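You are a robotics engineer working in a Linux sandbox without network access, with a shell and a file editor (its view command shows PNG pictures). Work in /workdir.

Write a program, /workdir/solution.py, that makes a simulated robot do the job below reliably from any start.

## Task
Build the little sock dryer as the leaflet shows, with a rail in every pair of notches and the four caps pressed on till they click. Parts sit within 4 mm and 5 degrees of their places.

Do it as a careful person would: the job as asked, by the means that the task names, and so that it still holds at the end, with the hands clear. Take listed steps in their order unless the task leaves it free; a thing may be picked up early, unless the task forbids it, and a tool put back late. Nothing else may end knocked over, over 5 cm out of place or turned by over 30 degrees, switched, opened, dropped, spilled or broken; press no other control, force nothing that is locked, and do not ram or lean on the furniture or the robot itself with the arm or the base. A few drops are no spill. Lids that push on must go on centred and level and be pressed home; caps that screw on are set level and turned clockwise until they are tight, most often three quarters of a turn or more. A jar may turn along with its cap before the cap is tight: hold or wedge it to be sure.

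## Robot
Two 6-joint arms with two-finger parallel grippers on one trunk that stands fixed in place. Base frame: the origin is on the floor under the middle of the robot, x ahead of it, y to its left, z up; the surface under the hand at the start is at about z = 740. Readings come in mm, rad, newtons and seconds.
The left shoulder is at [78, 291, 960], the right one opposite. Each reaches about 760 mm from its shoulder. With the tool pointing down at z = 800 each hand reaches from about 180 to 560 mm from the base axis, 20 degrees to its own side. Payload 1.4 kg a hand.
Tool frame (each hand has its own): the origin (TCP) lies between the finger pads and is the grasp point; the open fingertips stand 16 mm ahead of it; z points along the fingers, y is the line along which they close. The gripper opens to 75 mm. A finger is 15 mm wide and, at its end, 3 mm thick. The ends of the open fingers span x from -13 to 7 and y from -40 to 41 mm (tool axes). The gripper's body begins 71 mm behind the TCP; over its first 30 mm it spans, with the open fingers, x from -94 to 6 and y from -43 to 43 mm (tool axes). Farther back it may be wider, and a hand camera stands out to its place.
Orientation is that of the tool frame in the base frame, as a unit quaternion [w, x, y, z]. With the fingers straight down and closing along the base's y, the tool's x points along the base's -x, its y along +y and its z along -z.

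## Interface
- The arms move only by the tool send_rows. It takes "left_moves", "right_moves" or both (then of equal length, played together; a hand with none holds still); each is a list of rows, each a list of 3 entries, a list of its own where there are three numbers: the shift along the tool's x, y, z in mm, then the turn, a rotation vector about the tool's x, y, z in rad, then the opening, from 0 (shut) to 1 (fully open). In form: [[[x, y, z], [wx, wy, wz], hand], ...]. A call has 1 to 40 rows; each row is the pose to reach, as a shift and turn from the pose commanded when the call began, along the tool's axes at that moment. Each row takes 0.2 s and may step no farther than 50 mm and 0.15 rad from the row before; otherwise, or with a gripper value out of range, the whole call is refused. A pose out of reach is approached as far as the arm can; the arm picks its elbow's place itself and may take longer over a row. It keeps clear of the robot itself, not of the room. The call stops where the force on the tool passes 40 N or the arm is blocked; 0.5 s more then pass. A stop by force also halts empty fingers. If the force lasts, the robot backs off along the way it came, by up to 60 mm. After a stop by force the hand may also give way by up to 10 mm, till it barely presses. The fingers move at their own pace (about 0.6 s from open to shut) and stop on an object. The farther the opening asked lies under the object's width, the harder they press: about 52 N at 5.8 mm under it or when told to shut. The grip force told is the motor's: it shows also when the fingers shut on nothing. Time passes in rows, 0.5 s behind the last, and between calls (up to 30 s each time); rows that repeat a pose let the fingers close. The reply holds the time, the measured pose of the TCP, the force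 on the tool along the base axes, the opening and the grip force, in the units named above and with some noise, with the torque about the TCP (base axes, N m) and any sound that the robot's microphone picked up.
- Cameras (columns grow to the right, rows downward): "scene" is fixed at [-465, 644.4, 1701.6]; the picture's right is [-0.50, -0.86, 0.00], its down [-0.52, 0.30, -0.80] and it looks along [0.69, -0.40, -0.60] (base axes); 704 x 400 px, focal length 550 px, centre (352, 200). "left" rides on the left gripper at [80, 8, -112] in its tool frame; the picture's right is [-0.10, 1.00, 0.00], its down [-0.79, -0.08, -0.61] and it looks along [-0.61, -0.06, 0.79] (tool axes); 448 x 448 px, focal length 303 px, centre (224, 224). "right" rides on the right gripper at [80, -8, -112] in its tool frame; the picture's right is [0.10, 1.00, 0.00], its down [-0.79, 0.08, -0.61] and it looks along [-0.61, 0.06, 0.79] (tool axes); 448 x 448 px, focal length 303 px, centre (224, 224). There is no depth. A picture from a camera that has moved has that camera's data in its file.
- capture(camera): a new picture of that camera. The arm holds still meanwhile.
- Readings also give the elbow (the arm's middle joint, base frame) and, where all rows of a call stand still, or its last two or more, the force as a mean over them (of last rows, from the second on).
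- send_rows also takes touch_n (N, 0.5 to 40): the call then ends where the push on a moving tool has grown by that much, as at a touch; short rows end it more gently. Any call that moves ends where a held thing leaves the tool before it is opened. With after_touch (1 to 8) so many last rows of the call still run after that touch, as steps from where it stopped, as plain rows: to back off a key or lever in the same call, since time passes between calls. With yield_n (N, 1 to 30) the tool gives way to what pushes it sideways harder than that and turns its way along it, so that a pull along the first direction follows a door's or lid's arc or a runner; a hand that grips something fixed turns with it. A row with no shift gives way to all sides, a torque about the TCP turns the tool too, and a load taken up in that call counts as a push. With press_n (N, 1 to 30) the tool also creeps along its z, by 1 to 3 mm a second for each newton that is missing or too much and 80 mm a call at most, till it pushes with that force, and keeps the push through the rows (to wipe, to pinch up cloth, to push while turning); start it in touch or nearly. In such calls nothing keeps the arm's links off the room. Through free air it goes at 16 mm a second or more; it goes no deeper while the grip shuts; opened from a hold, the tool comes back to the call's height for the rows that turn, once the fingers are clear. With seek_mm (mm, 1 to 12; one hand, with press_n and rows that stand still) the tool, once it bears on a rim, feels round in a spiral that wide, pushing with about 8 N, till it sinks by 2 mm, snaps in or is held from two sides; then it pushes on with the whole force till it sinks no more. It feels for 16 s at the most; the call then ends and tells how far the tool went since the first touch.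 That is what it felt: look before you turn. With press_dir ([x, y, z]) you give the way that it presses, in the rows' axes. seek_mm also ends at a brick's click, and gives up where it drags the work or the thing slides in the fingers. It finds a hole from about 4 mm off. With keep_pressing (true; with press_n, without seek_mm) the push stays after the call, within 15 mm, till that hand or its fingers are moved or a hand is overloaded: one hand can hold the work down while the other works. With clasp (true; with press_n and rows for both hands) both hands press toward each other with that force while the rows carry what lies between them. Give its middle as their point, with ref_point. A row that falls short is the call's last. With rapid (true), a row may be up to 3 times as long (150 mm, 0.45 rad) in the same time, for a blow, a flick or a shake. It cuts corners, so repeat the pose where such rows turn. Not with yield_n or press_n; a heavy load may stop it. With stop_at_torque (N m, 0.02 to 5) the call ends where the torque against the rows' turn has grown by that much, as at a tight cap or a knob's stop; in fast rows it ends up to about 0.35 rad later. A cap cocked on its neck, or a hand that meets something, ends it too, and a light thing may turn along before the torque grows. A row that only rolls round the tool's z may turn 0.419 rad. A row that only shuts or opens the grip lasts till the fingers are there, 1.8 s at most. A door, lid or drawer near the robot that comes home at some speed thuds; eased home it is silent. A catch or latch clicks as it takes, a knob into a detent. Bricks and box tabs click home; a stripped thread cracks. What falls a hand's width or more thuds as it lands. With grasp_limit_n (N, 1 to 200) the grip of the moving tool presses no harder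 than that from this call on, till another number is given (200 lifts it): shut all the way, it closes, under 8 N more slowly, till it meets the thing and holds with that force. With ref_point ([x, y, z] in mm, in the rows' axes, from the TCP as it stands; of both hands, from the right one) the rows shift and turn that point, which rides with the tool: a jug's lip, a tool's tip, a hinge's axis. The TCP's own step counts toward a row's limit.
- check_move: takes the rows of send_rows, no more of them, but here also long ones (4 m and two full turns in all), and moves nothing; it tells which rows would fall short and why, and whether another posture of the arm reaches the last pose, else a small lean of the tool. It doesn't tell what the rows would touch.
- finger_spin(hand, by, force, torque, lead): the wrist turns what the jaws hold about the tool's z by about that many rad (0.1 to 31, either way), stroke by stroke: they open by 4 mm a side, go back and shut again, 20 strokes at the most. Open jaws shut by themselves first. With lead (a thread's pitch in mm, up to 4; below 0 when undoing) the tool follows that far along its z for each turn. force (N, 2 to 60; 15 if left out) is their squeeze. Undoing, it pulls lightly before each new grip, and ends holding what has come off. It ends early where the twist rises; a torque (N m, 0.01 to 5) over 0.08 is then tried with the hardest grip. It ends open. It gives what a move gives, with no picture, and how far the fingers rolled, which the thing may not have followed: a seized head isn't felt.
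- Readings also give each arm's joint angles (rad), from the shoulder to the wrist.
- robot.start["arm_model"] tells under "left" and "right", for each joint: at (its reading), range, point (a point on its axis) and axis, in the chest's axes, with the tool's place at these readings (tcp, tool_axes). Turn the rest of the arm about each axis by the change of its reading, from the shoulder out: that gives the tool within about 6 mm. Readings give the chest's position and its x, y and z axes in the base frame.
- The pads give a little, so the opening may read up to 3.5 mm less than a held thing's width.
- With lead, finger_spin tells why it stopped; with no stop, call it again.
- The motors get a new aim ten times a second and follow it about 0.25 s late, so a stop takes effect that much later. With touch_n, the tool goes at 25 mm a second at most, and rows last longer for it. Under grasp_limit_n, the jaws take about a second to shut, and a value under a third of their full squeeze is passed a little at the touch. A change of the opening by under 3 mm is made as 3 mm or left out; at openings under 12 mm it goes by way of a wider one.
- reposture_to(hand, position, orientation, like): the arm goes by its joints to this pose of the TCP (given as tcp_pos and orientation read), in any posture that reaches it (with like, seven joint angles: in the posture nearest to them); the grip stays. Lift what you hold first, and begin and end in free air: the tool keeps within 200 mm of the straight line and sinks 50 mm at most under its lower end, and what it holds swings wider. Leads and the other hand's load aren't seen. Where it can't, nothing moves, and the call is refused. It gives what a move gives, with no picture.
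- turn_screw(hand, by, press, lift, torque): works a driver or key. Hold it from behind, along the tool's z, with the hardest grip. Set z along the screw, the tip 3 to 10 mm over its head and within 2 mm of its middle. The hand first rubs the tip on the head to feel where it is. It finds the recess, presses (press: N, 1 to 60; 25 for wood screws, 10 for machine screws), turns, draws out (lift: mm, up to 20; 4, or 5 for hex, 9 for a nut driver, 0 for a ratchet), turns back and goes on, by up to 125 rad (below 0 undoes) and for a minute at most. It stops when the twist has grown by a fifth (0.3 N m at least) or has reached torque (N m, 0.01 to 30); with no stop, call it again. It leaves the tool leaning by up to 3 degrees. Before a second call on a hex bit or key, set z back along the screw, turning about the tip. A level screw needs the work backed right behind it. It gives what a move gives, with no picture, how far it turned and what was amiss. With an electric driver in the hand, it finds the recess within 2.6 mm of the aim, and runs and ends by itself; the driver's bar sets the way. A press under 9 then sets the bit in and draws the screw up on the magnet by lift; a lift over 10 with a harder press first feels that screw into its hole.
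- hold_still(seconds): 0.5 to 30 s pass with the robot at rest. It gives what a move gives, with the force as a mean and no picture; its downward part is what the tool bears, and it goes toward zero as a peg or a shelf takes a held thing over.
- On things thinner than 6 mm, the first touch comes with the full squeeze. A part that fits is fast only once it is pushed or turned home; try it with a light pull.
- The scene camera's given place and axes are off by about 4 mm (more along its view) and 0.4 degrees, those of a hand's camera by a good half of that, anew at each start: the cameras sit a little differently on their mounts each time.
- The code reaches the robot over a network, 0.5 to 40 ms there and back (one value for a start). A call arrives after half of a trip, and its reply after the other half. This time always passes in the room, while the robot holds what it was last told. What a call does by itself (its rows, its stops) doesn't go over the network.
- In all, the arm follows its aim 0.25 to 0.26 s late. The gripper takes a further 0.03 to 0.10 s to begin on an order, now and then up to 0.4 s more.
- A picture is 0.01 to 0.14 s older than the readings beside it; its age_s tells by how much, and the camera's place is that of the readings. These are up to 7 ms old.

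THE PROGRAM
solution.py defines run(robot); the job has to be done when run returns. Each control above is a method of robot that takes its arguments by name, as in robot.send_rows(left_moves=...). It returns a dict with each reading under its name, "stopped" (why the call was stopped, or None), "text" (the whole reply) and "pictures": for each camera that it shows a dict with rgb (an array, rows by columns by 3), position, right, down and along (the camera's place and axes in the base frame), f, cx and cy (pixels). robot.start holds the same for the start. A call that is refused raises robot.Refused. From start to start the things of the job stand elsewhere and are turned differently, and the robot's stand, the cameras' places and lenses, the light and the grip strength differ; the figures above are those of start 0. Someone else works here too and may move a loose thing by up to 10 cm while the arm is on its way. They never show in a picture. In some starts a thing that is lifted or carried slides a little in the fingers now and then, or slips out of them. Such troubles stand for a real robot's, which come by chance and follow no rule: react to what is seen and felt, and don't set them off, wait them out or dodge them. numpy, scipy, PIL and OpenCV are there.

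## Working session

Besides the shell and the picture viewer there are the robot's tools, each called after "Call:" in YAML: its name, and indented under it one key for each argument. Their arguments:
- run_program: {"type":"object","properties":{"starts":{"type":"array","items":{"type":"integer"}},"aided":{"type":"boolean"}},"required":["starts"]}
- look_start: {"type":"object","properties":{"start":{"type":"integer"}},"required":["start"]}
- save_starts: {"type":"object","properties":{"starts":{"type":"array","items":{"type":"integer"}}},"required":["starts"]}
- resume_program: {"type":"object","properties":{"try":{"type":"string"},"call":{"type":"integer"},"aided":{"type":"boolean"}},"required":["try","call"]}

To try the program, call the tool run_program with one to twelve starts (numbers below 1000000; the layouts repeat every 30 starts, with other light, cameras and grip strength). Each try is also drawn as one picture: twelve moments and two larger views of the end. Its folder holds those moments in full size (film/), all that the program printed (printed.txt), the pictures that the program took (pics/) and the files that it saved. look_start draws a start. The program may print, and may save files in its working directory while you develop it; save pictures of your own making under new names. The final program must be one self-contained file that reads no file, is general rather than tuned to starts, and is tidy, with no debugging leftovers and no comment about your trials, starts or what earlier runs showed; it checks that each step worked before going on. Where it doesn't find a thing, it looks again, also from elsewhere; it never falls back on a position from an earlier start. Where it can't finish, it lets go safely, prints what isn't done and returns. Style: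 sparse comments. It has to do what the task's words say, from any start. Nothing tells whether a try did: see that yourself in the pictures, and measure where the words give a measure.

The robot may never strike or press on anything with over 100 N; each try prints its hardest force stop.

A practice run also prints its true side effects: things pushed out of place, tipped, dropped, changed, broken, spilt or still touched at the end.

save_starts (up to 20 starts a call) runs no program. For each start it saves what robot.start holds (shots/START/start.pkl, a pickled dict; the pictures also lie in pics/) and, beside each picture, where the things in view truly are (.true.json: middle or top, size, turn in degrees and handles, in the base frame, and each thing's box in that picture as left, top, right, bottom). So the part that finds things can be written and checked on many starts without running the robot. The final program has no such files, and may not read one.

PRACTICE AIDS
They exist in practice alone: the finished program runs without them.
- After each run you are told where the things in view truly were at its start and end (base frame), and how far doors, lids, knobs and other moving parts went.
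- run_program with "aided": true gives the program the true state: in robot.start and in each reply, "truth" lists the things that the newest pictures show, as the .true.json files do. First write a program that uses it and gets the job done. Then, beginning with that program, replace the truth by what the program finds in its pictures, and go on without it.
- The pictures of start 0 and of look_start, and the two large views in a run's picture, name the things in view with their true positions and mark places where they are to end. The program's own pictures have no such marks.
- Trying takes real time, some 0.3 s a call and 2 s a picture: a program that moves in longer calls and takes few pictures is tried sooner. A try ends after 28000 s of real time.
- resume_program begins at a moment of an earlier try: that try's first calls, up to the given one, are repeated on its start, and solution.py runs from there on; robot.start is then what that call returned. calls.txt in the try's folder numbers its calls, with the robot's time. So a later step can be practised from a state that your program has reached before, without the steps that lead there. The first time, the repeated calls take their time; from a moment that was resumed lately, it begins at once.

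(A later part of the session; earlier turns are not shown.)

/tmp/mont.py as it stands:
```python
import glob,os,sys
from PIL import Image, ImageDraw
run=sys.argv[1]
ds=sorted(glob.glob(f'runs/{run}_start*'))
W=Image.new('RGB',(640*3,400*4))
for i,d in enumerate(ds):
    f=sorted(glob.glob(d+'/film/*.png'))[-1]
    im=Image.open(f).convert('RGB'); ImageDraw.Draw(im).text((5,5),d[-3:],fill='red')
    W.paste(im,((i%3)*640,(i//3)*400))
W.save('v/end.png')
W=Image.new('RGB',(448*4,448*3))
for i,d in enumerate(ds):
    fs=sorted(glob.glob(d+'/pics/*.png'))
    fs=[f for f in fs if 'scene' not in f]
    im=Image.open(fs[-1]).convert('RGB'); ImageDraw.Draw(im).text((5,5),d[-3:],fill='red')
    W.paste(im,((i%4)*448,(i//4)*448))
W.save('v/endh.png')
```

View /workdir/v/end.png

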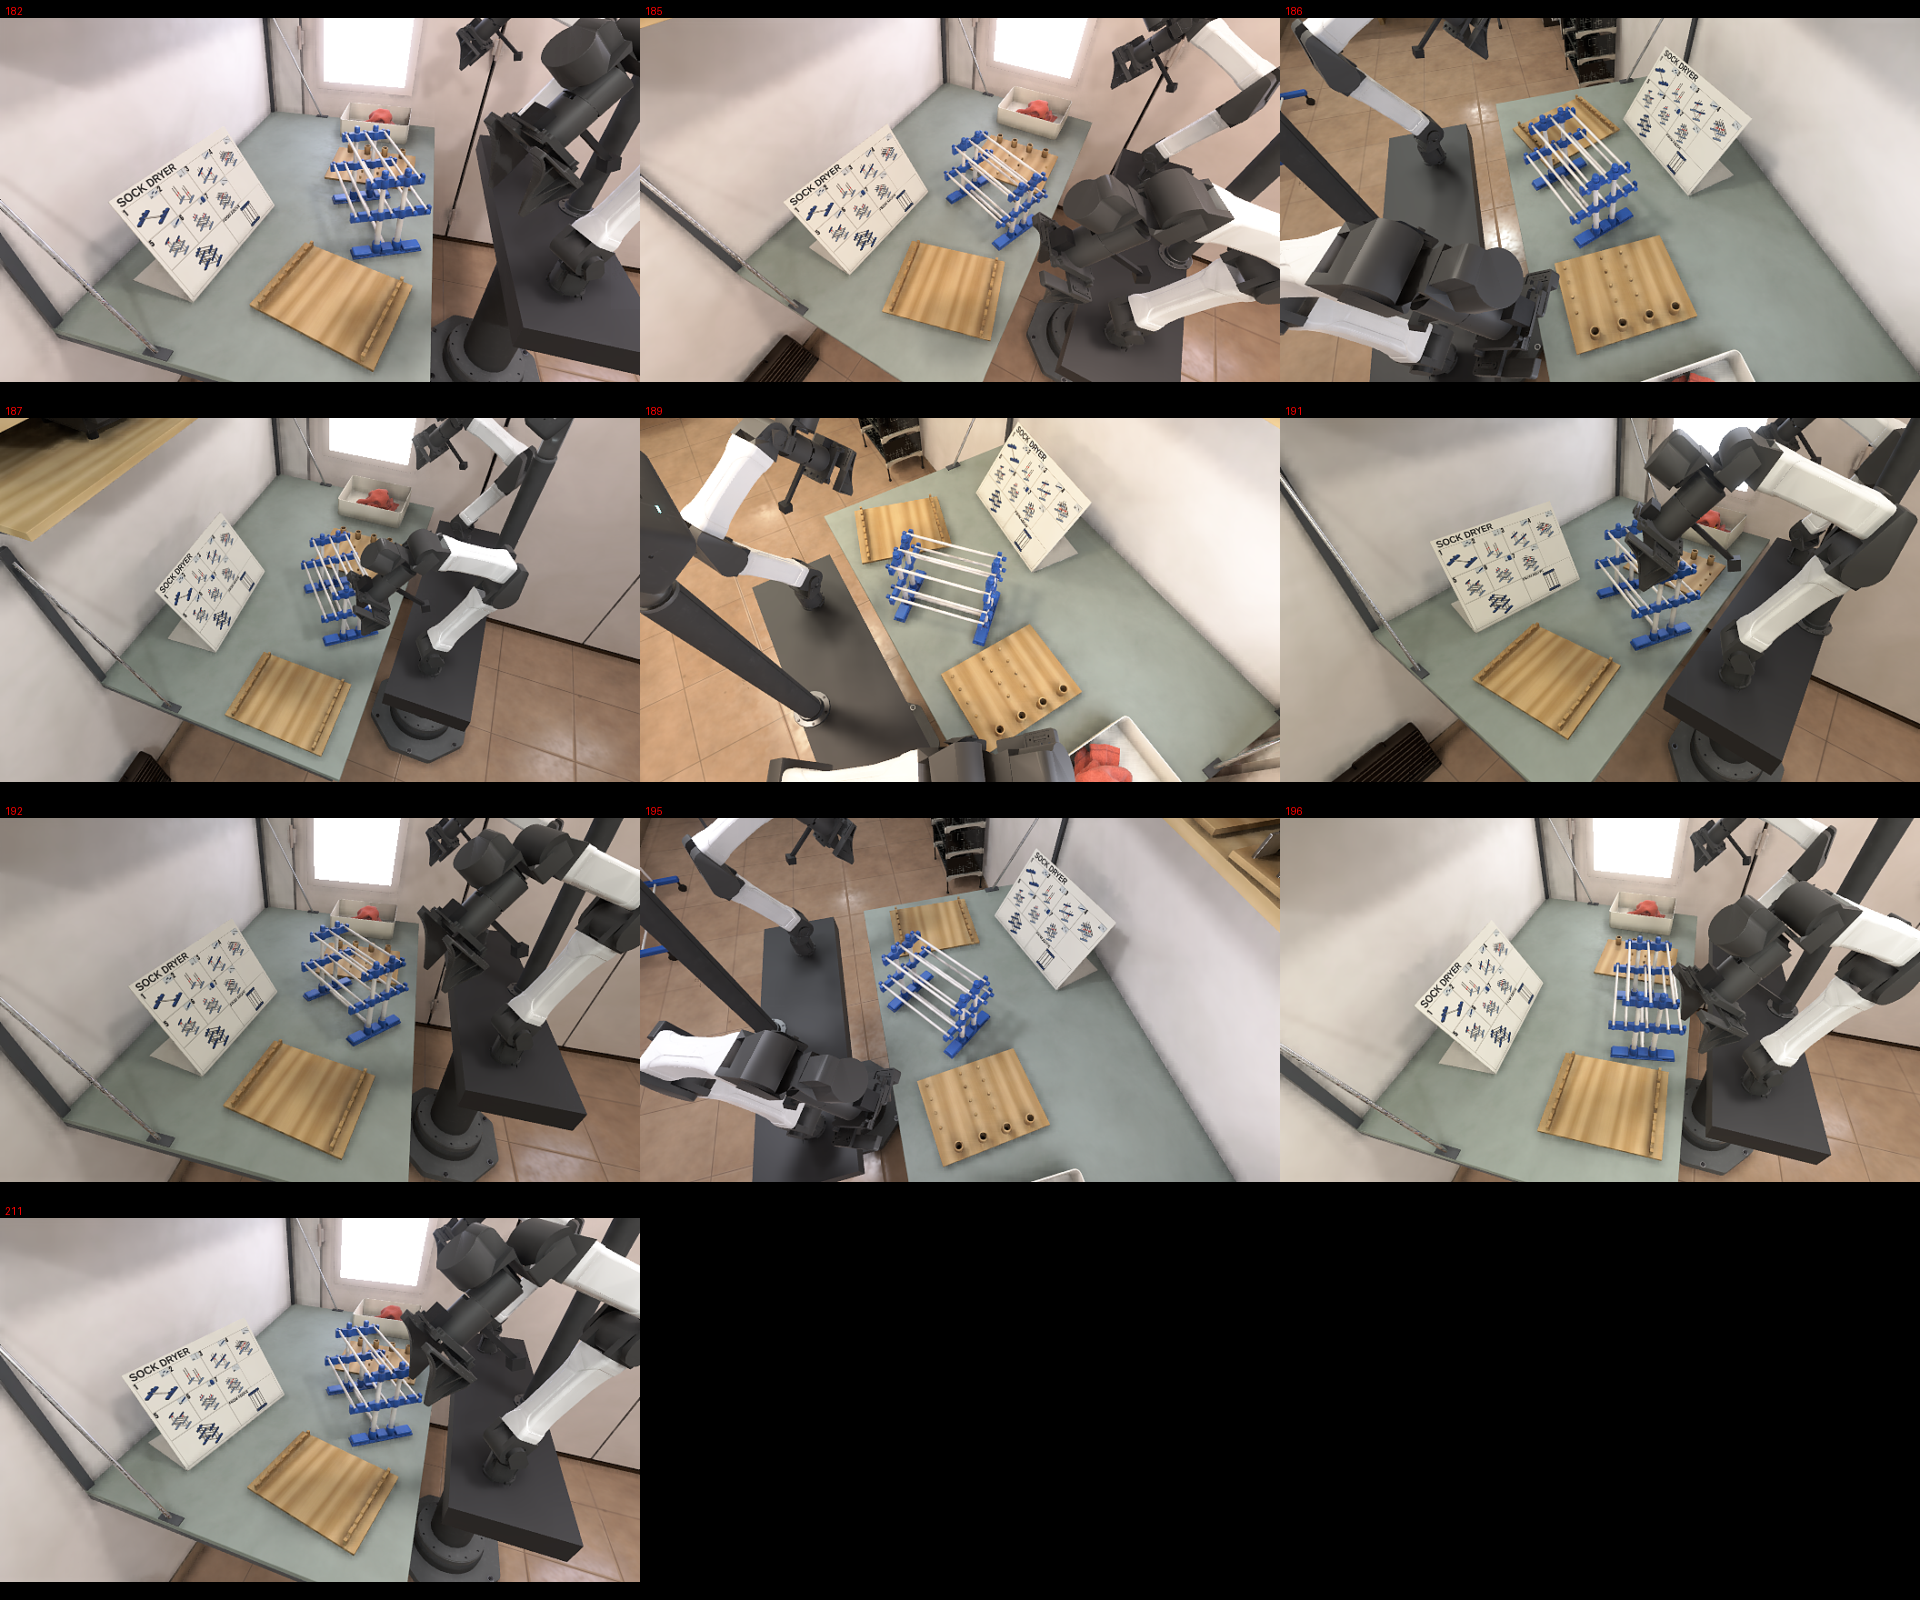

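View /workdir/v/endh.png

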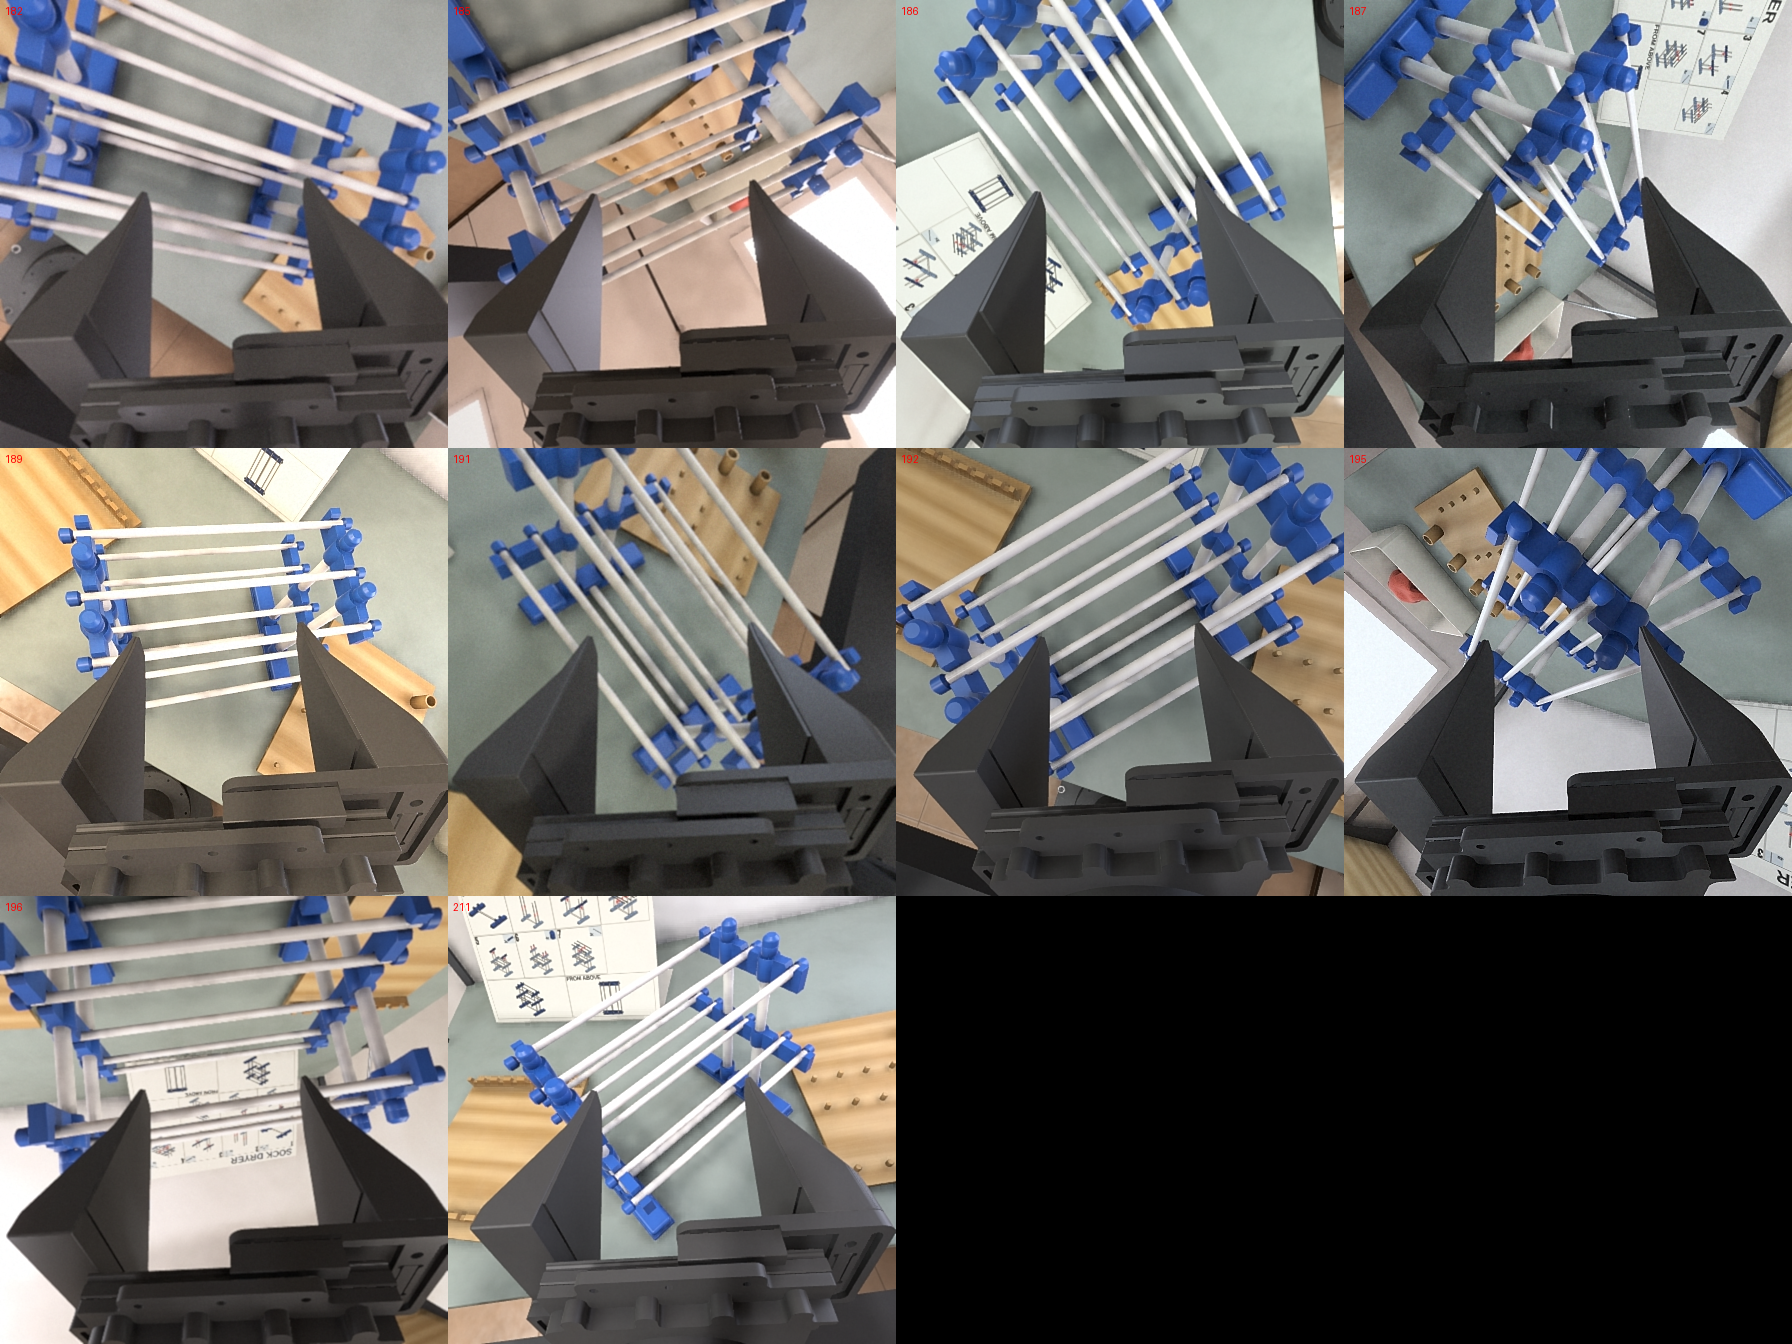

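Call:
run_program:
  starts: [198,199,200,201,203,204,206,207,208,209]

```text
start 198: the program ran to its end; ended at 1448 s after 665 calls; force stops 0; side effects: none; picture: runs/030_start198/film.png
truly, at the start (base frame, mm): dryer base middle [503.0, 157.0, 760.0], turned 108.0 degrees; drying rail middle [479.0, 615.0, 771.0], turned 9.0 degrees; drying rail middle [483.0, 585.0, 771.0], turned 9.0 degrees; drying rail middle [488.0, 556.0, 771.0], turned 9.0 degrees; drying rail middle [492.0, 526.0, 771.0], turned 9.0 degrees; drying rail middle [497.0, 496.0, 771.0], turned 9.0 degrees; drying rail middle [501.0, 467.0, 771.0], turned 9.0 degrees; drying rail middle [506.0, 437.0, 771.0], turned 9.0 degrees; drying rail middle [510.0, 408.0, 771.0], turned 9.0 degrees; dryer upright middle [340.0, -270.0, 876.0], turned -90.0 degrees; dryer upright middle [410.0, -270.0, 876.0], turned -90.0 degrees; dryer upright middle [480.0, -270.0, 876.0], turned -90.0 degrees; dryer upright middle [550.0, -270.0, 876.0], turned -90.0 degrees; wide dryer arm middle [445.0, -75.0, 764.0], turned 0.0 degrees; wide dryer arm middle [445.0, -118.0, 764.0], turned 0.0 degrees; narrow dryer arm middle [445.0, -161.0, 764.0], turned 0.0 degrees
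truly, at the end (base frame, mm): dryer base middle [421.0, 138.0, 760.0], turned 144.0 degrees; drying rail middle [457.0, 186.0, 980.0], turned -36.0 degrees; drying rail middle [420.0, 138.0, 980.0], turned -36.0 degrees; drying rail middle [386.0, 89.0, 980.0], turned -36.0 degrees; drying rail middle [364.0, 62.0, 880.0], turned -36.0 degrees; drying rail middle [386.0, 89.0, 880.0], turned -36.0 degrees; drying rail middle [422.0, 137.0, 880.0], turned -36.0 degrees; drying rail middle [457.0, 186.0, 880.0], turned -36.0 degrees; drying rail middle [477.0, 215.0, 880.0], turned -36.0 degrees; dryer upright middle [544.0, 85.0, 873.0], turned -49.0 degrees; dryer upright middle [333.0, 237.0, 873.0], turned 10.0 degrees; dryer upright middle [510.0, 38.0, 873.0], turned -49.0 degrees; dryer upright middle [299.0, 190.0, 873.0], turned -20.0 degrees; wide dryer arm middle [316.0, 214.0, 876.0], turned 55.0 degrees; wide dryer arm middle [527.0, 62.0, 876.0], turned 54.0 degrees; narrow dryer arm middle [527.0, 61.0, 976.0], turned 54.0 degrees
The sock dryer is built.

start 199: the program ran to its end; ended at 1582 s after 729 calls; force stops 0; side effects: none; picture: runs/030_start199/film.png
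truly, at the start (base frame, mm): dryer base middle [546.0, 148.0, 760.0], turned -179.0 degrees; drying rail middle [522.0, 528.0, 771.0], turned 0.0 degrees; drying rail middle [522.0, 498.0, 771.0], turned 0.0 degrees; drying rail middle [522.0, 468.0, 771.0], turned 0.0 degrees; drying rail middle [522.0, 438.0, 771.0], turned 0.0 degrees; drying rail middle [522.0, 408.0, 771.0], turned 0.0 degrees; drying rail middle [521.0, 378.0, 771.0], turned 0.0 degrees; drying rail middle [521.0, 348.0, 771.0], turned 0.0 degrees; drying rail middle [521.0, 318.0, 771.0], turned 0.0 degrees; dryer upright middle [390.0, -270.0, 876.0], turned -90.0 degrees; dryer upright middle [460.0, -270.0, 876.0], turned -90.0 degrees; dryer upright middle [530.0, -270.0, 876.0], turned -90.0 degrees; dryer upright middle [600.0, -270.0, 876.0], turned -90.0 degrees; wide dryer arm middle [662.0, -58.0, 763.0], turned -176.0 degrees; wide dryer arm middle [495.0, -118.0, 764.0], turned 0.0 degrees; narrow dryer arm middle [495.0, -161.0, 764.0], turned 0.0 degrees
truly, at the end (base frame, mm): dryer base middle [466.0, 131.0, 760.0], turned 157.0 degrees; drying rail middle [468.0, 130.0, 880.0], turned -23.0 degrees; drying rail middle [489.0, 186.0, 980.0], turned -22.0 degrees; drying rail middle [443.0, 75.0, 980.0], turned -23.0 degrees; drying rail middle [467.0, 130.0, 980.0], turned -23.0 degrees; drying rail middle [491.0, 185.0, 880.0], turned -23.0 degrees; drying rail middle [445.0, 75.0, 880.0], turned -23.0 degrees; drying rail middle [504.0, 218.0, 880.0], turned -23.0 degrees; drying rail middle [431.0, 42.0, 880.0], turned -23.0 degrees; dryer upright middle [598.0, 107.0, 873.0], turned -54.0 degrees; dryer upright middle [575.0, 54.0, 873.0], turned -68.0 degrees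; dryer upright middle [357.0, 207.0, 873.0], turned -37.0 degrees; dryer upright middle [336.0, 153.0, 873.0], turned -37.0 degrees; wide dryer arm middle [586.0, 81.0, 876.0], turned -113.0 degrees; wide dryer arm middle [346.0, 181.0, 876.0], turned 68.0 degrees; narrow dryer arm middle [587.0, 81.0, 976.0], turned 66.0 degrees
The sock dryer is built.

start 200: the program ran to its end; ended at 1493 s after 693 calls; force stops 0; side effects: none; picture: runs/030_start200/film.png
truly, at the start (base frame, mm): dryer base middle [490.0, 88.0, 760.0], turned -17.0 degrees; drying rail middle [477.0, 568.0, 771.0], turned -18.0 degrees; drying rail middle [468.0, 540.0, 771.0], turned -18.0 degrees; drying rail middle [459.0, 511.0, 771.0], turned -18.0 degrees; drying rail middle [449.0, 483.0, 771.0], turned -18.0 degrees; drying rail middle [440.0, 454.0, 771.0], turned -18.0 degrees; drying rail middle [431.0, 426.0, 771.0], turned -18.0 degrees; drying rail middle [421.0, 397.0, 771.0], turned -18.0 degrees; drying rail middle [412.0, 369.0, 771.0], turned -18.0 degrees; dryer upright middle [340.0, -320.0, 876.0], turned -90.0 degrees; dryer upright middle [410.0, -320.0, 876.0], turned -90.0 degrees; dryer upright middle [480.0, -320.0, 876.0], turned -90.0 degrees; dryer upright middle [550.0, -320.0, 876.0], turned -90.0 degrees; wide dryer arm middle [445.0, -125.0, 764.0], turned 0.0 degrees; wide dryer arm middle [445.0, -168.0, 764.0], turned 0.0 degrees; narrow dryer arm middle [604.0, -162.0, 764.0], turned -82.0 degrees
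truly, at the end (base frame, mm): dryer base middle [424.0, 92.0, 760.0], turned -35.0 degrees; drying rail middle [478.0, 169.0, 882.0], turned -36.0 degrees; drying rail middle [458.0, 140.0, 881.0], turned -36.0 degrees; drying rail middle [370.0, 12.0, 879.0], turned -36.0 degrees; drying rail middle [424.0, 91.0, 880.0], turned -36.0 degrees; drying rail middle [390.0, 41.0, 879.0], turned -36.0 degrees; drying rail middle [423.0, 91.0, 981.0], turned -36.0 degrees; drying rail middle [457.0, 140.0, 981.0], turned -36.0 degrees; drying rail middle [389.0, 41.0, 981.0], turned -36.0 degrees; dryer upright middle [546.0, 40.0, 874.0], turned -69.0 degrees; dryer upright middle [334.0, 191.0, 873.0], turned -34.0 degrees; dryer upright middle [513.0, -8.0, 874.0], turned -51.0 degrees; dryer upright middle [301.0, 143.0, 873.0], turned -35.0 degrees; wide dryer arm middle [529.0, 16.0, 875.0], turned 55.0 degrees; wide dryer arm middle [317.0, 167.0, 876.0], turned 55.0 degrees; narrow dryer arm middle [318.0, 167.0, 976.0], turned -125.0 degrees
The sock dryer is built.

start 201: the program ran to its end; ended at 1587 s after 753 calls; force stops 0; side effects: none; picture: runs/030_start201/film.png
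truly, at the start (base frame, mm): dryer base middle [547.0, 142.0, 760.0], turned 174.0 degrees; drying rail middle [538.0, 626.0, 771.0], turned -5.0 degrees; drying rail middle [536.0, 596.0, 771.0], turned -5.0 degrees; drying rail middle [533.0, 566.0, 771.0], turned -5.0 degrees; drying rail middle [531.0, 536.0, 771.0], turned -5.0 degrees; drying rail middle [529.0, 506.0, 771.0], turned -5.0 degrees; drying rail middle [526.0, 476.0, 771.0], turned -5.0 degrees; drying rail middle [524.0, 446.0, 771.0], turned -5.0 degrees; drying rail middle [521.0, 416.0, 771.0], turned -5.0 degrees; dryer upright middle [390.0, -270.0, 876.0], turned -90.0 degrees; dryer upright middle [460.0, -270.0, 876.0], turned -90.0 degrees; dryer upright middle [530.0, -270.0, 876.0], turned -90.0 degrees; dryer upright middle [600.0, -270.0, 876.0], turned -90.0 degrees; wide dryer arm middle [495.0, -75.0, 764.0], turned 0.0 degrees; wide dryer arm middle [495.0, -118.0, 764.0], turned 0.0 degrees; narrow dryer arm middle [495.0, -161.0, 764.0], turned 0.0 degrees
truly, at the end (base frame, mm): dryer base middle [463.0, 122.0, 760.0], turned 161.0 degrees; drying rail middle [482.0, 179.0, 980.0], turned -19.0 degrees; drying rail middle [443.0, 65.0, 980.0], turned -19.0 degrees; drying rail middle [444.0, 65.0, 880.0], turned -19.0 degrees; drying rail middle [464.0, 122.0, 880.0], turned -19.0 degrees; drying rail middle [463.0, 122.0, 980.0], turned -19.0 degrees; drying rail middle [483.0, 178.0, 880.0], turned -19.0 degrees; drying rail middle [494.0, 212.0, 880.0], turned -19.0 degrees; drying rail middle [432.0, 32.0, 880.0], turned -19.0 degrees; dryer upright middle [596.0, 107.0, 873.0], turned -52.0 degrees; dryer upright middle [577.0, 52.0, 873.0], turned -53.0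 degrees; dryer upright middle [349.0, 192.0, 873.0], turned -34.0 degrees; dryer upright middle [331.0, 137.0, 873.0], turned -33.0 degrees; wide dryer arm middle [586.0, 80.0, 876.0], turned 71.0 degrees; wide dryer arm middle [340.0, 164.0, 876.0], turned 71.0 degrees; narrow dryer arm middle [340.0, 164.0, 976.0], turned 72.0 degrees
The sock dryer is built.

start 203: the program ran to its end; ended at 1436 s after 663 calls; force stops 0; side effects: none; picture: runs/030_start203/film.png
truly, at the start (base frame, mm): dryer base middle [558.0, 96.0, 760.0], turned -86.0 degrees; drying rail middle [498.0, 617.0, 771.0], turned -2.0 degrees; drying rail middle [497.0, 587.0, 771.0], turned -2.0 degrees; drying rail middle [496.0, 557.0, 771.0], turned -2.0 degrees; drying rail middle [494.0, 527.0, 771.0], turned -2.0 degrees; drying rail middle [493.0, 497.0, 771.0], turned -2.0 degrees; drying rail middle [492.0, 467.0, 771.0], turned -2.0 degrees; drying rail middle [491.0, 437.0, 771.0], turned -2.0 degrees; drying rail middle [490.0, 407.0, 771.0], turned -2.0 degrees; dryer upright middle [390.0, -320.0, 876.0], turned -90.0 degrees; dryer upright middle [460.0, -320.0, 876.0], turned -90.0 degrees; dryer upright middle [530.0, -320.0, 876.0], turned -90.0 degrees; dryer upright middle [600.0, -320.0, 876.0], turned -90.0 degrees; wide dryer arm middle [582.0, -101.0, 764.0], turned -1.0 degrees; wide dryer arm middle [495.0, -168.0, 764.0], turned 0.0 degrees; narrow dryer arm middle [495.0, -211.0, 764.0], turned 0.0 degrees
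truly, at the end (base frame, mm): dryer base middle [451.0, 100.0, 760.0], turned -57.0 degrees; drying rail middle [400.0, 69.0, 980.0], turned -57.0 degrees; drying rail middle [450.0, 101.0, 980.0], turned -57.0 degrees; drying rail middle [501.0, 133.0, 980.0], turned -57.0 degrees; drying rail middle [370.0, 50.0, 880.0], turned -57.0 degrees; drying rail middle [401.0, 67.0, 880.0], turned -57.0 degrees; drying rail middle [501.0, 133.0, 880.0], turned -57.0 degrees; dryer upright middle [404.0, 225.0, 873.0], turned 2.0 degrees; dryer upright middle [355.0, 193.0, 873.0], turned -26.0 degrees; dryer upright middle [546.0, 7.0, 873.0], turned -57.0 degrees; dryer upright middle [498.0, -24.0, 873.0], turned -57.0 degrees; wide dryer arm middle [522.0, -9.0, 876.0], turned 33.0 degrees; wide dryer arm middle [379.0, 210.0, 876.0], turned 33.0 degrees; narrow dryer arm middle [380.0, 209.0, 976.0], turned 34.0 degrees; narrow dryer arm middle [522.0, -9.0, 976.0], turned 33.0 degrees; upright cap middle [498.0, -24.0, 999.0], turned -109.0 degrees
The sock dryer is built.

start 204: the program ran to its end; ended at 1486 s after 661 calls; force stops 0; side effects: none; picture: runs/030_start204/film.png
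truly, at the start (base frame, mm): dryer base middle [494.0, 103.0, 760.0], turned 164.0 degrees; drying rail middle [477.0, 543.0, 771.0], turned -10.0 degrees; drying rail middle [471.0, 513.0, 771.0], turned -10.0 degrees; drying rail middle [466.0, 484.0, 771.0], turned -10.0 degrees; drying rail middle [461.0, 454.0, 771.0], turned -10.0 degrees; drying rail middle [455.0, 425.0, 771.0], turned -10.0 degrees; drying rail middle [450.0, 395.0, 771.0], turned -10.0 degrees; drying rail middle [445.0, 366.0, 771.0], turned -10.0 degrees; drying rail middle [439.0, 336.0, 771.0], turned -10.0 degrees; dryer upright middle [340.0, -270.0, 876.0], turned -90.0 degrees; dryer upright middle [410.0, -270.0, 876.0], turned -90.0 degrees; dryer upright middle [480.0, -270.0, 876.0], turned -90.0 degrees; dryer upright middle [550.0, -270.0, 876.0], turned -90.0 degrees; wide dryer arm middle [445.0, -75.0, 764.0], turned 0.0 degrees; wide dryer arm middle [445.0, -118.0, 764.0], turned 0.0 degrees; narrow dryer arm middle [445.0, -161.0, 764.0], turned 0.0 degrees
truly, at the end (base frame, mm): dryer base middle [423.0, 130.0, 760.0], turned 144.0 degrees; drying rail middle [424.0, 130.0, 880.0], turned -37.0 degrees; drying rail middle [422.0, 130.0, 980.0], turned -36.0 degrees; drying rail middle [458.0, 178.0, 980.0], turned -37.0 degrees; drying rail middle [388.0, 82.0, 880.0], turned -37.0 degrees; drying rail middle [368.0, 53.0, 880.0], turned -36.0 degrees; drying rail middle [459.0, 178.0, 880.0], turned -36.0 degrees; drying rail middle [479.0, 207.0, 880.0], turned -36.0 degrees; drying rail middle [387.0, 82.0, 980.0], turned -37.0 degrees; dryer upright middle [545.0, 76.0, 873.0], turned -51.0 degrees; dryer upright middle [336.0, 231.0, 873.0], turned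 -96.0 degrees; dryer upright middle [511.0, 29.0, 873.0], turned -51.0 degrees; dryer upright middle [301.0, 184.0, 873.0], turned -23.0 degrees; wide dryer arm middle [318.0, 207.0, 876.0], turned 53.0 degrees; wide dryer arm middle [528.0, 53.0, 876.0], turned 53.0 degrees; narrow dryer arm middle [528.0, 52.0, 976.0], turned 53.0 degrees
The sock dryer is built.

start 206: the program ran to its end; ended at 1604 s after 699 calls; force stops 0; side effects: none; picture: runs/030_start206/film.png
truly, at the start (base frame, mm): dryer base middle [476.0, 124.0, 760.0], turned 164.0 degrees; drying rail middle [412.0, 622.0, 771.0], turned 6.0 degrees; drying rail middle [415.0, 592.0, 771.0], turned 6.0 degrees; drying rail middle [418.0, 562.0, 771.0], turned 6.0 degrees; drying rail middle [421.0, 532.0, 771.0], turned 6.0 degrees; drying rail middle [424.0, 502.0, 771.0], turned 6.0 degrees; drying rail middle [427.0, 472.0, 771.0], turned 6.0 degrees; drying rail middle [430.0, 442.0, 771.0], turned 6.0 degrees; drying rail middle [433.0, 413.0, 771.0], turned 6.0 degrees; dryer upright middle [340.0, -270.0, 876.0], turned -90.0 degrees; dryer upright middle [410.0, -270.0, 876.0], turned -90.0 degrees; dryer upright middle [480.0, -270.0, 876.0], turned -90.0 degrees; dryer upright middle [550.0, -270.0, 876.0], turned -90.0 degrees; wide dryer arm middle [445.0, -75.0, 764.0], turned 0.0 degrees; wide dryer arm middle [445.0, -118.0, 764.0], turned 0.0 degrees; narrow dryer arm middle [445.0, -161.0, 764.0], turned 0.0 degrees
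truly, at the end (base frame, mm): dryer base middle [418.0, 128.0, 760.0], turned 155.0 degrees; drying rail middle [418.0, 128.0, 880.0], turned -25.0 degrees; drying rail middle [392.0, 74.0, 980.0], turned -25.0 degrees; drying rail middle [442.0, 183.0, 980.0], turned -25.0 degrees; drying rail middle [417.0, 128.0, 980.0], turned -25.0 degrees; drying rail middle [443.0, 183.0, 880.0], turned -25.0 degrees; drying rail middle [393.0, 74.0, 880.0], turned -25.0 degrees; drying rail middle [458.0, 214.0, 880.0], turned -25.0 degrees; drying rail middle [379.0, 41.0, 880.0], turned -25.0 degrees; dryer upright middle [548.0, 100.0, 873.0], turned -55.0 degrees; dryer upright middle [524.0, 48.0, 873.0], turned -55.0 degrees; dryer upright middle [311.0, 209.0, 873.0], turned -25.0 degrees; dryer upright middle [287.0, 156.0, 873.0], turned -25.0 degrees; wide dryer arm middle [536.0, 74.0, 876.0], turned 65.0 degrees; wide dryer arm middle [299.0, 183.0, 876.0], turned 65.0 degrees; narrow dryer arm middle [536.0, 74.0, 976.0], turned 65.0 degrees
The sock dryer is built.

start 207: the program ran to its end; ended at 1403 s after 634 calls; force stops 0; side effects: none; picture: runs/030_start207/film.png
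truly, at the start (base frame, mm): dryer base middle [541.0, 67.0, 760.0], turned -85.0 degrees; drying rail middle [496.0, 505.0, 771.0], turned -6.0 degrees; drying rail middle [492.0, 475.0, 771.0], turned -6.0 degrees; drying rail middle [489.0, 445.0, 771.0], turned -6.0 degrees; drying rail middle [486.0, 415.0, 771.0], turned -6.0 degrees; drying rail middle [482.0, 385.0, 771.0], turned -6.0 degrees; drying rail middle [479.0, 355.0, 771.0], turned -6.0 degrees; drying rail middle [476.0, 326.0, 771.0], turned -6.0 degrees; drying rail middle [472.0, 296.0, 771.0], turned -6.0 degrees; dryer upright middle [340.0, -370.0, 876.0], turned -88.0 degrees; dryer upright middle [410.0, -370.0, 876.0], turned -90.0 degrees; dryer upright middle [480.0, -370.0, 876.0], turned -90.0 degrees; dryer upright middle [550.0, -370.0, 876.0], turned -90.0 degrees; wide dryer arm middle [445.0, -175.0, 764.0], turned 0.0 degrees; wide dryer arm middle [445.0, -218.0, 764.0], turned 0.0 degrees; narrow dryer arm middle [445.0, -261.0, 764.0], turned 0.0 degrees
truly, at the end (base frame, mm): dryer base middle [414.0, 48.0, 760.0], turned -40.0 degrees; drying rail middle [414.0, 48.0, 880.0], turned -40.0 degrees; drying rail middle [452.0, 94.0, 980.0], turned -40.0 degrees; drying rail middle [413.0, 48.0, 980.0], turned -40.0 degrees; drying rail middle [374.0, 3.0, 980.0], turned -40.0 degrees; drying rail middle [375.0, 2.0, 880.0], turned -40.0 degrees; drying rail middle [352.0, -24.0, 880.0], turned -40.0 degrees; drying rail middle [451.0, 95.0, 880.0], turned -40.0 degrees; drying rail middle [474.0, 121.0, 880.0], turned -40.0 degrees; dryer upright middle [532.0, -13.0, 873.0], turned -38.0 degrees; dryer upright middle [333.0, 154.0, 873.0], turned -8.0 degrees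; dryer upright middle [494.0, -58.0, 873.0], turned -41.0 degrees; dryer upright middle [296.0, 109.0, 873.0], turned -9.0 degrees; wide dryer arm middle [513.0, -35.0, 876.0], turned 50.0 degrees; wide dryer arm middle [314.0, 132.0, 876.0], turned 50.0 degrees; narrow dryer arm middle [314.0, 132.0, 976.0], turned 50.0 degrees
The sock dryer is built.

start 208: the program ran to its end; ended at 1558 s after 693 calls; force stops 0; side effects: none; picture: runs/030_start208/film.png
truly, at the start (base frame, mm): dryer base middle [480.0, 138.0, 760.0], turned -81.0 degrees; drying rail middle [402.0, 562.0, 771.0], turned -2.0 degrees; drying rail middle [401.0, 532.0, 771.0], turned -2.0 degrees; drying rail middle [400.0, 502.0, 771.0], turned -2.0 degrees; drying rail middle [399.0, 472.0, 771.0], turned -2.0 degrees; drying rail middle [398.0, 442.0, 771.0], turned -2.0 degrees; drying rail middle [397.0, 412.0, 771.0], turned -2.0 degrees; drying rail middle [395.0, 382.0, 771.0], turned -2.0 degrees; drying rail middle [394.0, 352.0, 771.0], turned -2.0 degrees; dryer upright middle [290.0, -270.0, 876.0], turned -90.0 degrees; dryer upright middle [360.0, -270.0, 876.0], turned -90.0 degrees; dryer upright middle [430.0, -270.0, 876.0], turned -90.0 degrees; dryer upright middle [500.0, -270.0, 876.0], turned -90.0 degrees; wide dryer arm middle [395.0, -75.0, 764.0], turned 0.0 degrees; wide dryer arm middle [583.0, -259.0, 752.0], turned -98.0 degrees; narrow dryer arm middle [395.0, -161.0, 764.0], turned 0.0 degrees
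truly, at the end (base frame, mm): dryer base middle [376.0, 134.0, 760.0], turned -40.0 degrees; drying rail middle [338.0, 88.0, 880.0], turned -40.0 degrees; drying rail middle [315.0, 61.0, 880.0], turned -40.0 degrees; drying rail middle [375.0, 136.0, 980.0], turned -40.0 degrees; drying rail middle [415.0, 180.0, 980.0], turned -40.0 degrees; drying rail middle [377.0, 133.0, 880.0], turned -40.0 degrees; drying rail middle [415.0, 180.0, 880.0], turned -40.0 degrees; drying rail middle [439.0, 206.0, 880.0], turned -40.0 degrees; drying rail middle [339.0, 88.0, 980.0], turned -40.0 degrees; dryer upright middle [296.0, 240.0, 873.0], turned 19.0 degrees; dryer upright middle [494.0, 72.0, 873.0], turned -53.0 degrees; dryer upright middle [258.0, 196.0, 873.0], turned -26.0 degrees; dryer upright middle [457.0, 28.0, 873.0], turned -54.0 degrees; wide dryer arm middle [277.0, 218.0, 876.0], turned 50.0 degrees; wide dryer arm middle [476.0, 50.0, 876.0], turned -130.0 degrees; narrow dryer arm middle [277.0, 218.0, 976.0], turned 50.0 degrees
The sock dryer is built.

start 209: the program ran to its end; ended at 1605 s after 696 calls; force stops 0; side effects: none; picture: runs/030_start209/film.png
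truly, at the start (base frame, mm): dryer base middle [508.0, 170.0, 760.0], turned 7.0 degrees; drying rail middle [457.0, 600.0, 771.0], turned 11.0 degrees; drying rail middle [463.0, 571.0, 771.0], turned 11.0 degrees; drying rail middle [468.0, 541.0, 771.0], turned 11.0 degrees; drying rail middle [474.0, 512.0, 771.0], turned 11.0 degrees; drying rail middle [480.0, 482.0, 771.0], turned 11.0 degrees; drying rail middle [486.0, 453.0, 771.0], turned 11.0 degrees; drying rail middle [492.0, 423.0, 771.0], turned 11.0 degrees; drying rail middle [498.0, 394.0, 771.0], turned 11.0 degrees; dryer upright middle [352.0, -276.0, 876.0], turned -88.0 degrees; dryer upright middle [422.0, -273.0, 876.0], turned -88.0 degrees; dryer upright middle [492.0, -270.0, 876.0], turned -88.0 degrees; dryer upright middle [561.0, -267.0, 876.0], turned -88.0 degrees; wide dryer arm middle [448.0, -77.0, 764.0], turned 2.0 degrees; wide dryer arm middle [386.0, -229.0, 764.0], turned 177.0 degrees; narrow dryer arm middle [452.0, -163.0, 764.0], turned 2.0 degrees
truly, at the end (base frame, mm): dryer base middle [392.0, 152.0, 760.0], turned -36.0 degrees; drying rail middle [391.0, 152.0, 980.0], turned -36.0 degrees; drying rail middle [356.0, 104.0, 980.0], turned -36.0 degrees; drying rail middle [356.0, 104.0, 880.0], turned -36.0 degrees; drying rail middle [428.0, 200.0, 980.0], turned -36.0 degrees; drying rail middle [337.0, 75.0, 880.0], turned -36.0 degrees; drying rail middle [392.0, 152.0, 880.0], turned -36.0 degrees; drying rail middle [426.0, 201.0, 880.0], turned -36.0 degrees; drying rail middle [447.0, 230.0, 880.0], turned -36.0 degrees; dryer upright middle [514.0, 100.0, 873.0], turned -50.0 degrees; dryer upright middle [303.0, 251.0, 873.0], turned -95.0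 degrees; dryer upright middle [481.0, 53.0, 873.0], turned -51.0 degrees; dryer upright middle [269.0, 204.0, 873.0], turned -23.0 degrees; wide dryer arm middle [497.0, 76.0, 876.0], turned 54.0 degrees; wide dryer arm middle [286.0, 228.0, 876.0], turned -126.0 degrees; narrow dryer arm middle [497.0, 76.0, 976.0], turned 54.0 degrees
The sock dryer is built.
```

```bash
cd /workdir; python3 /tmp/mont.py 030
```

```text
(no output)
```

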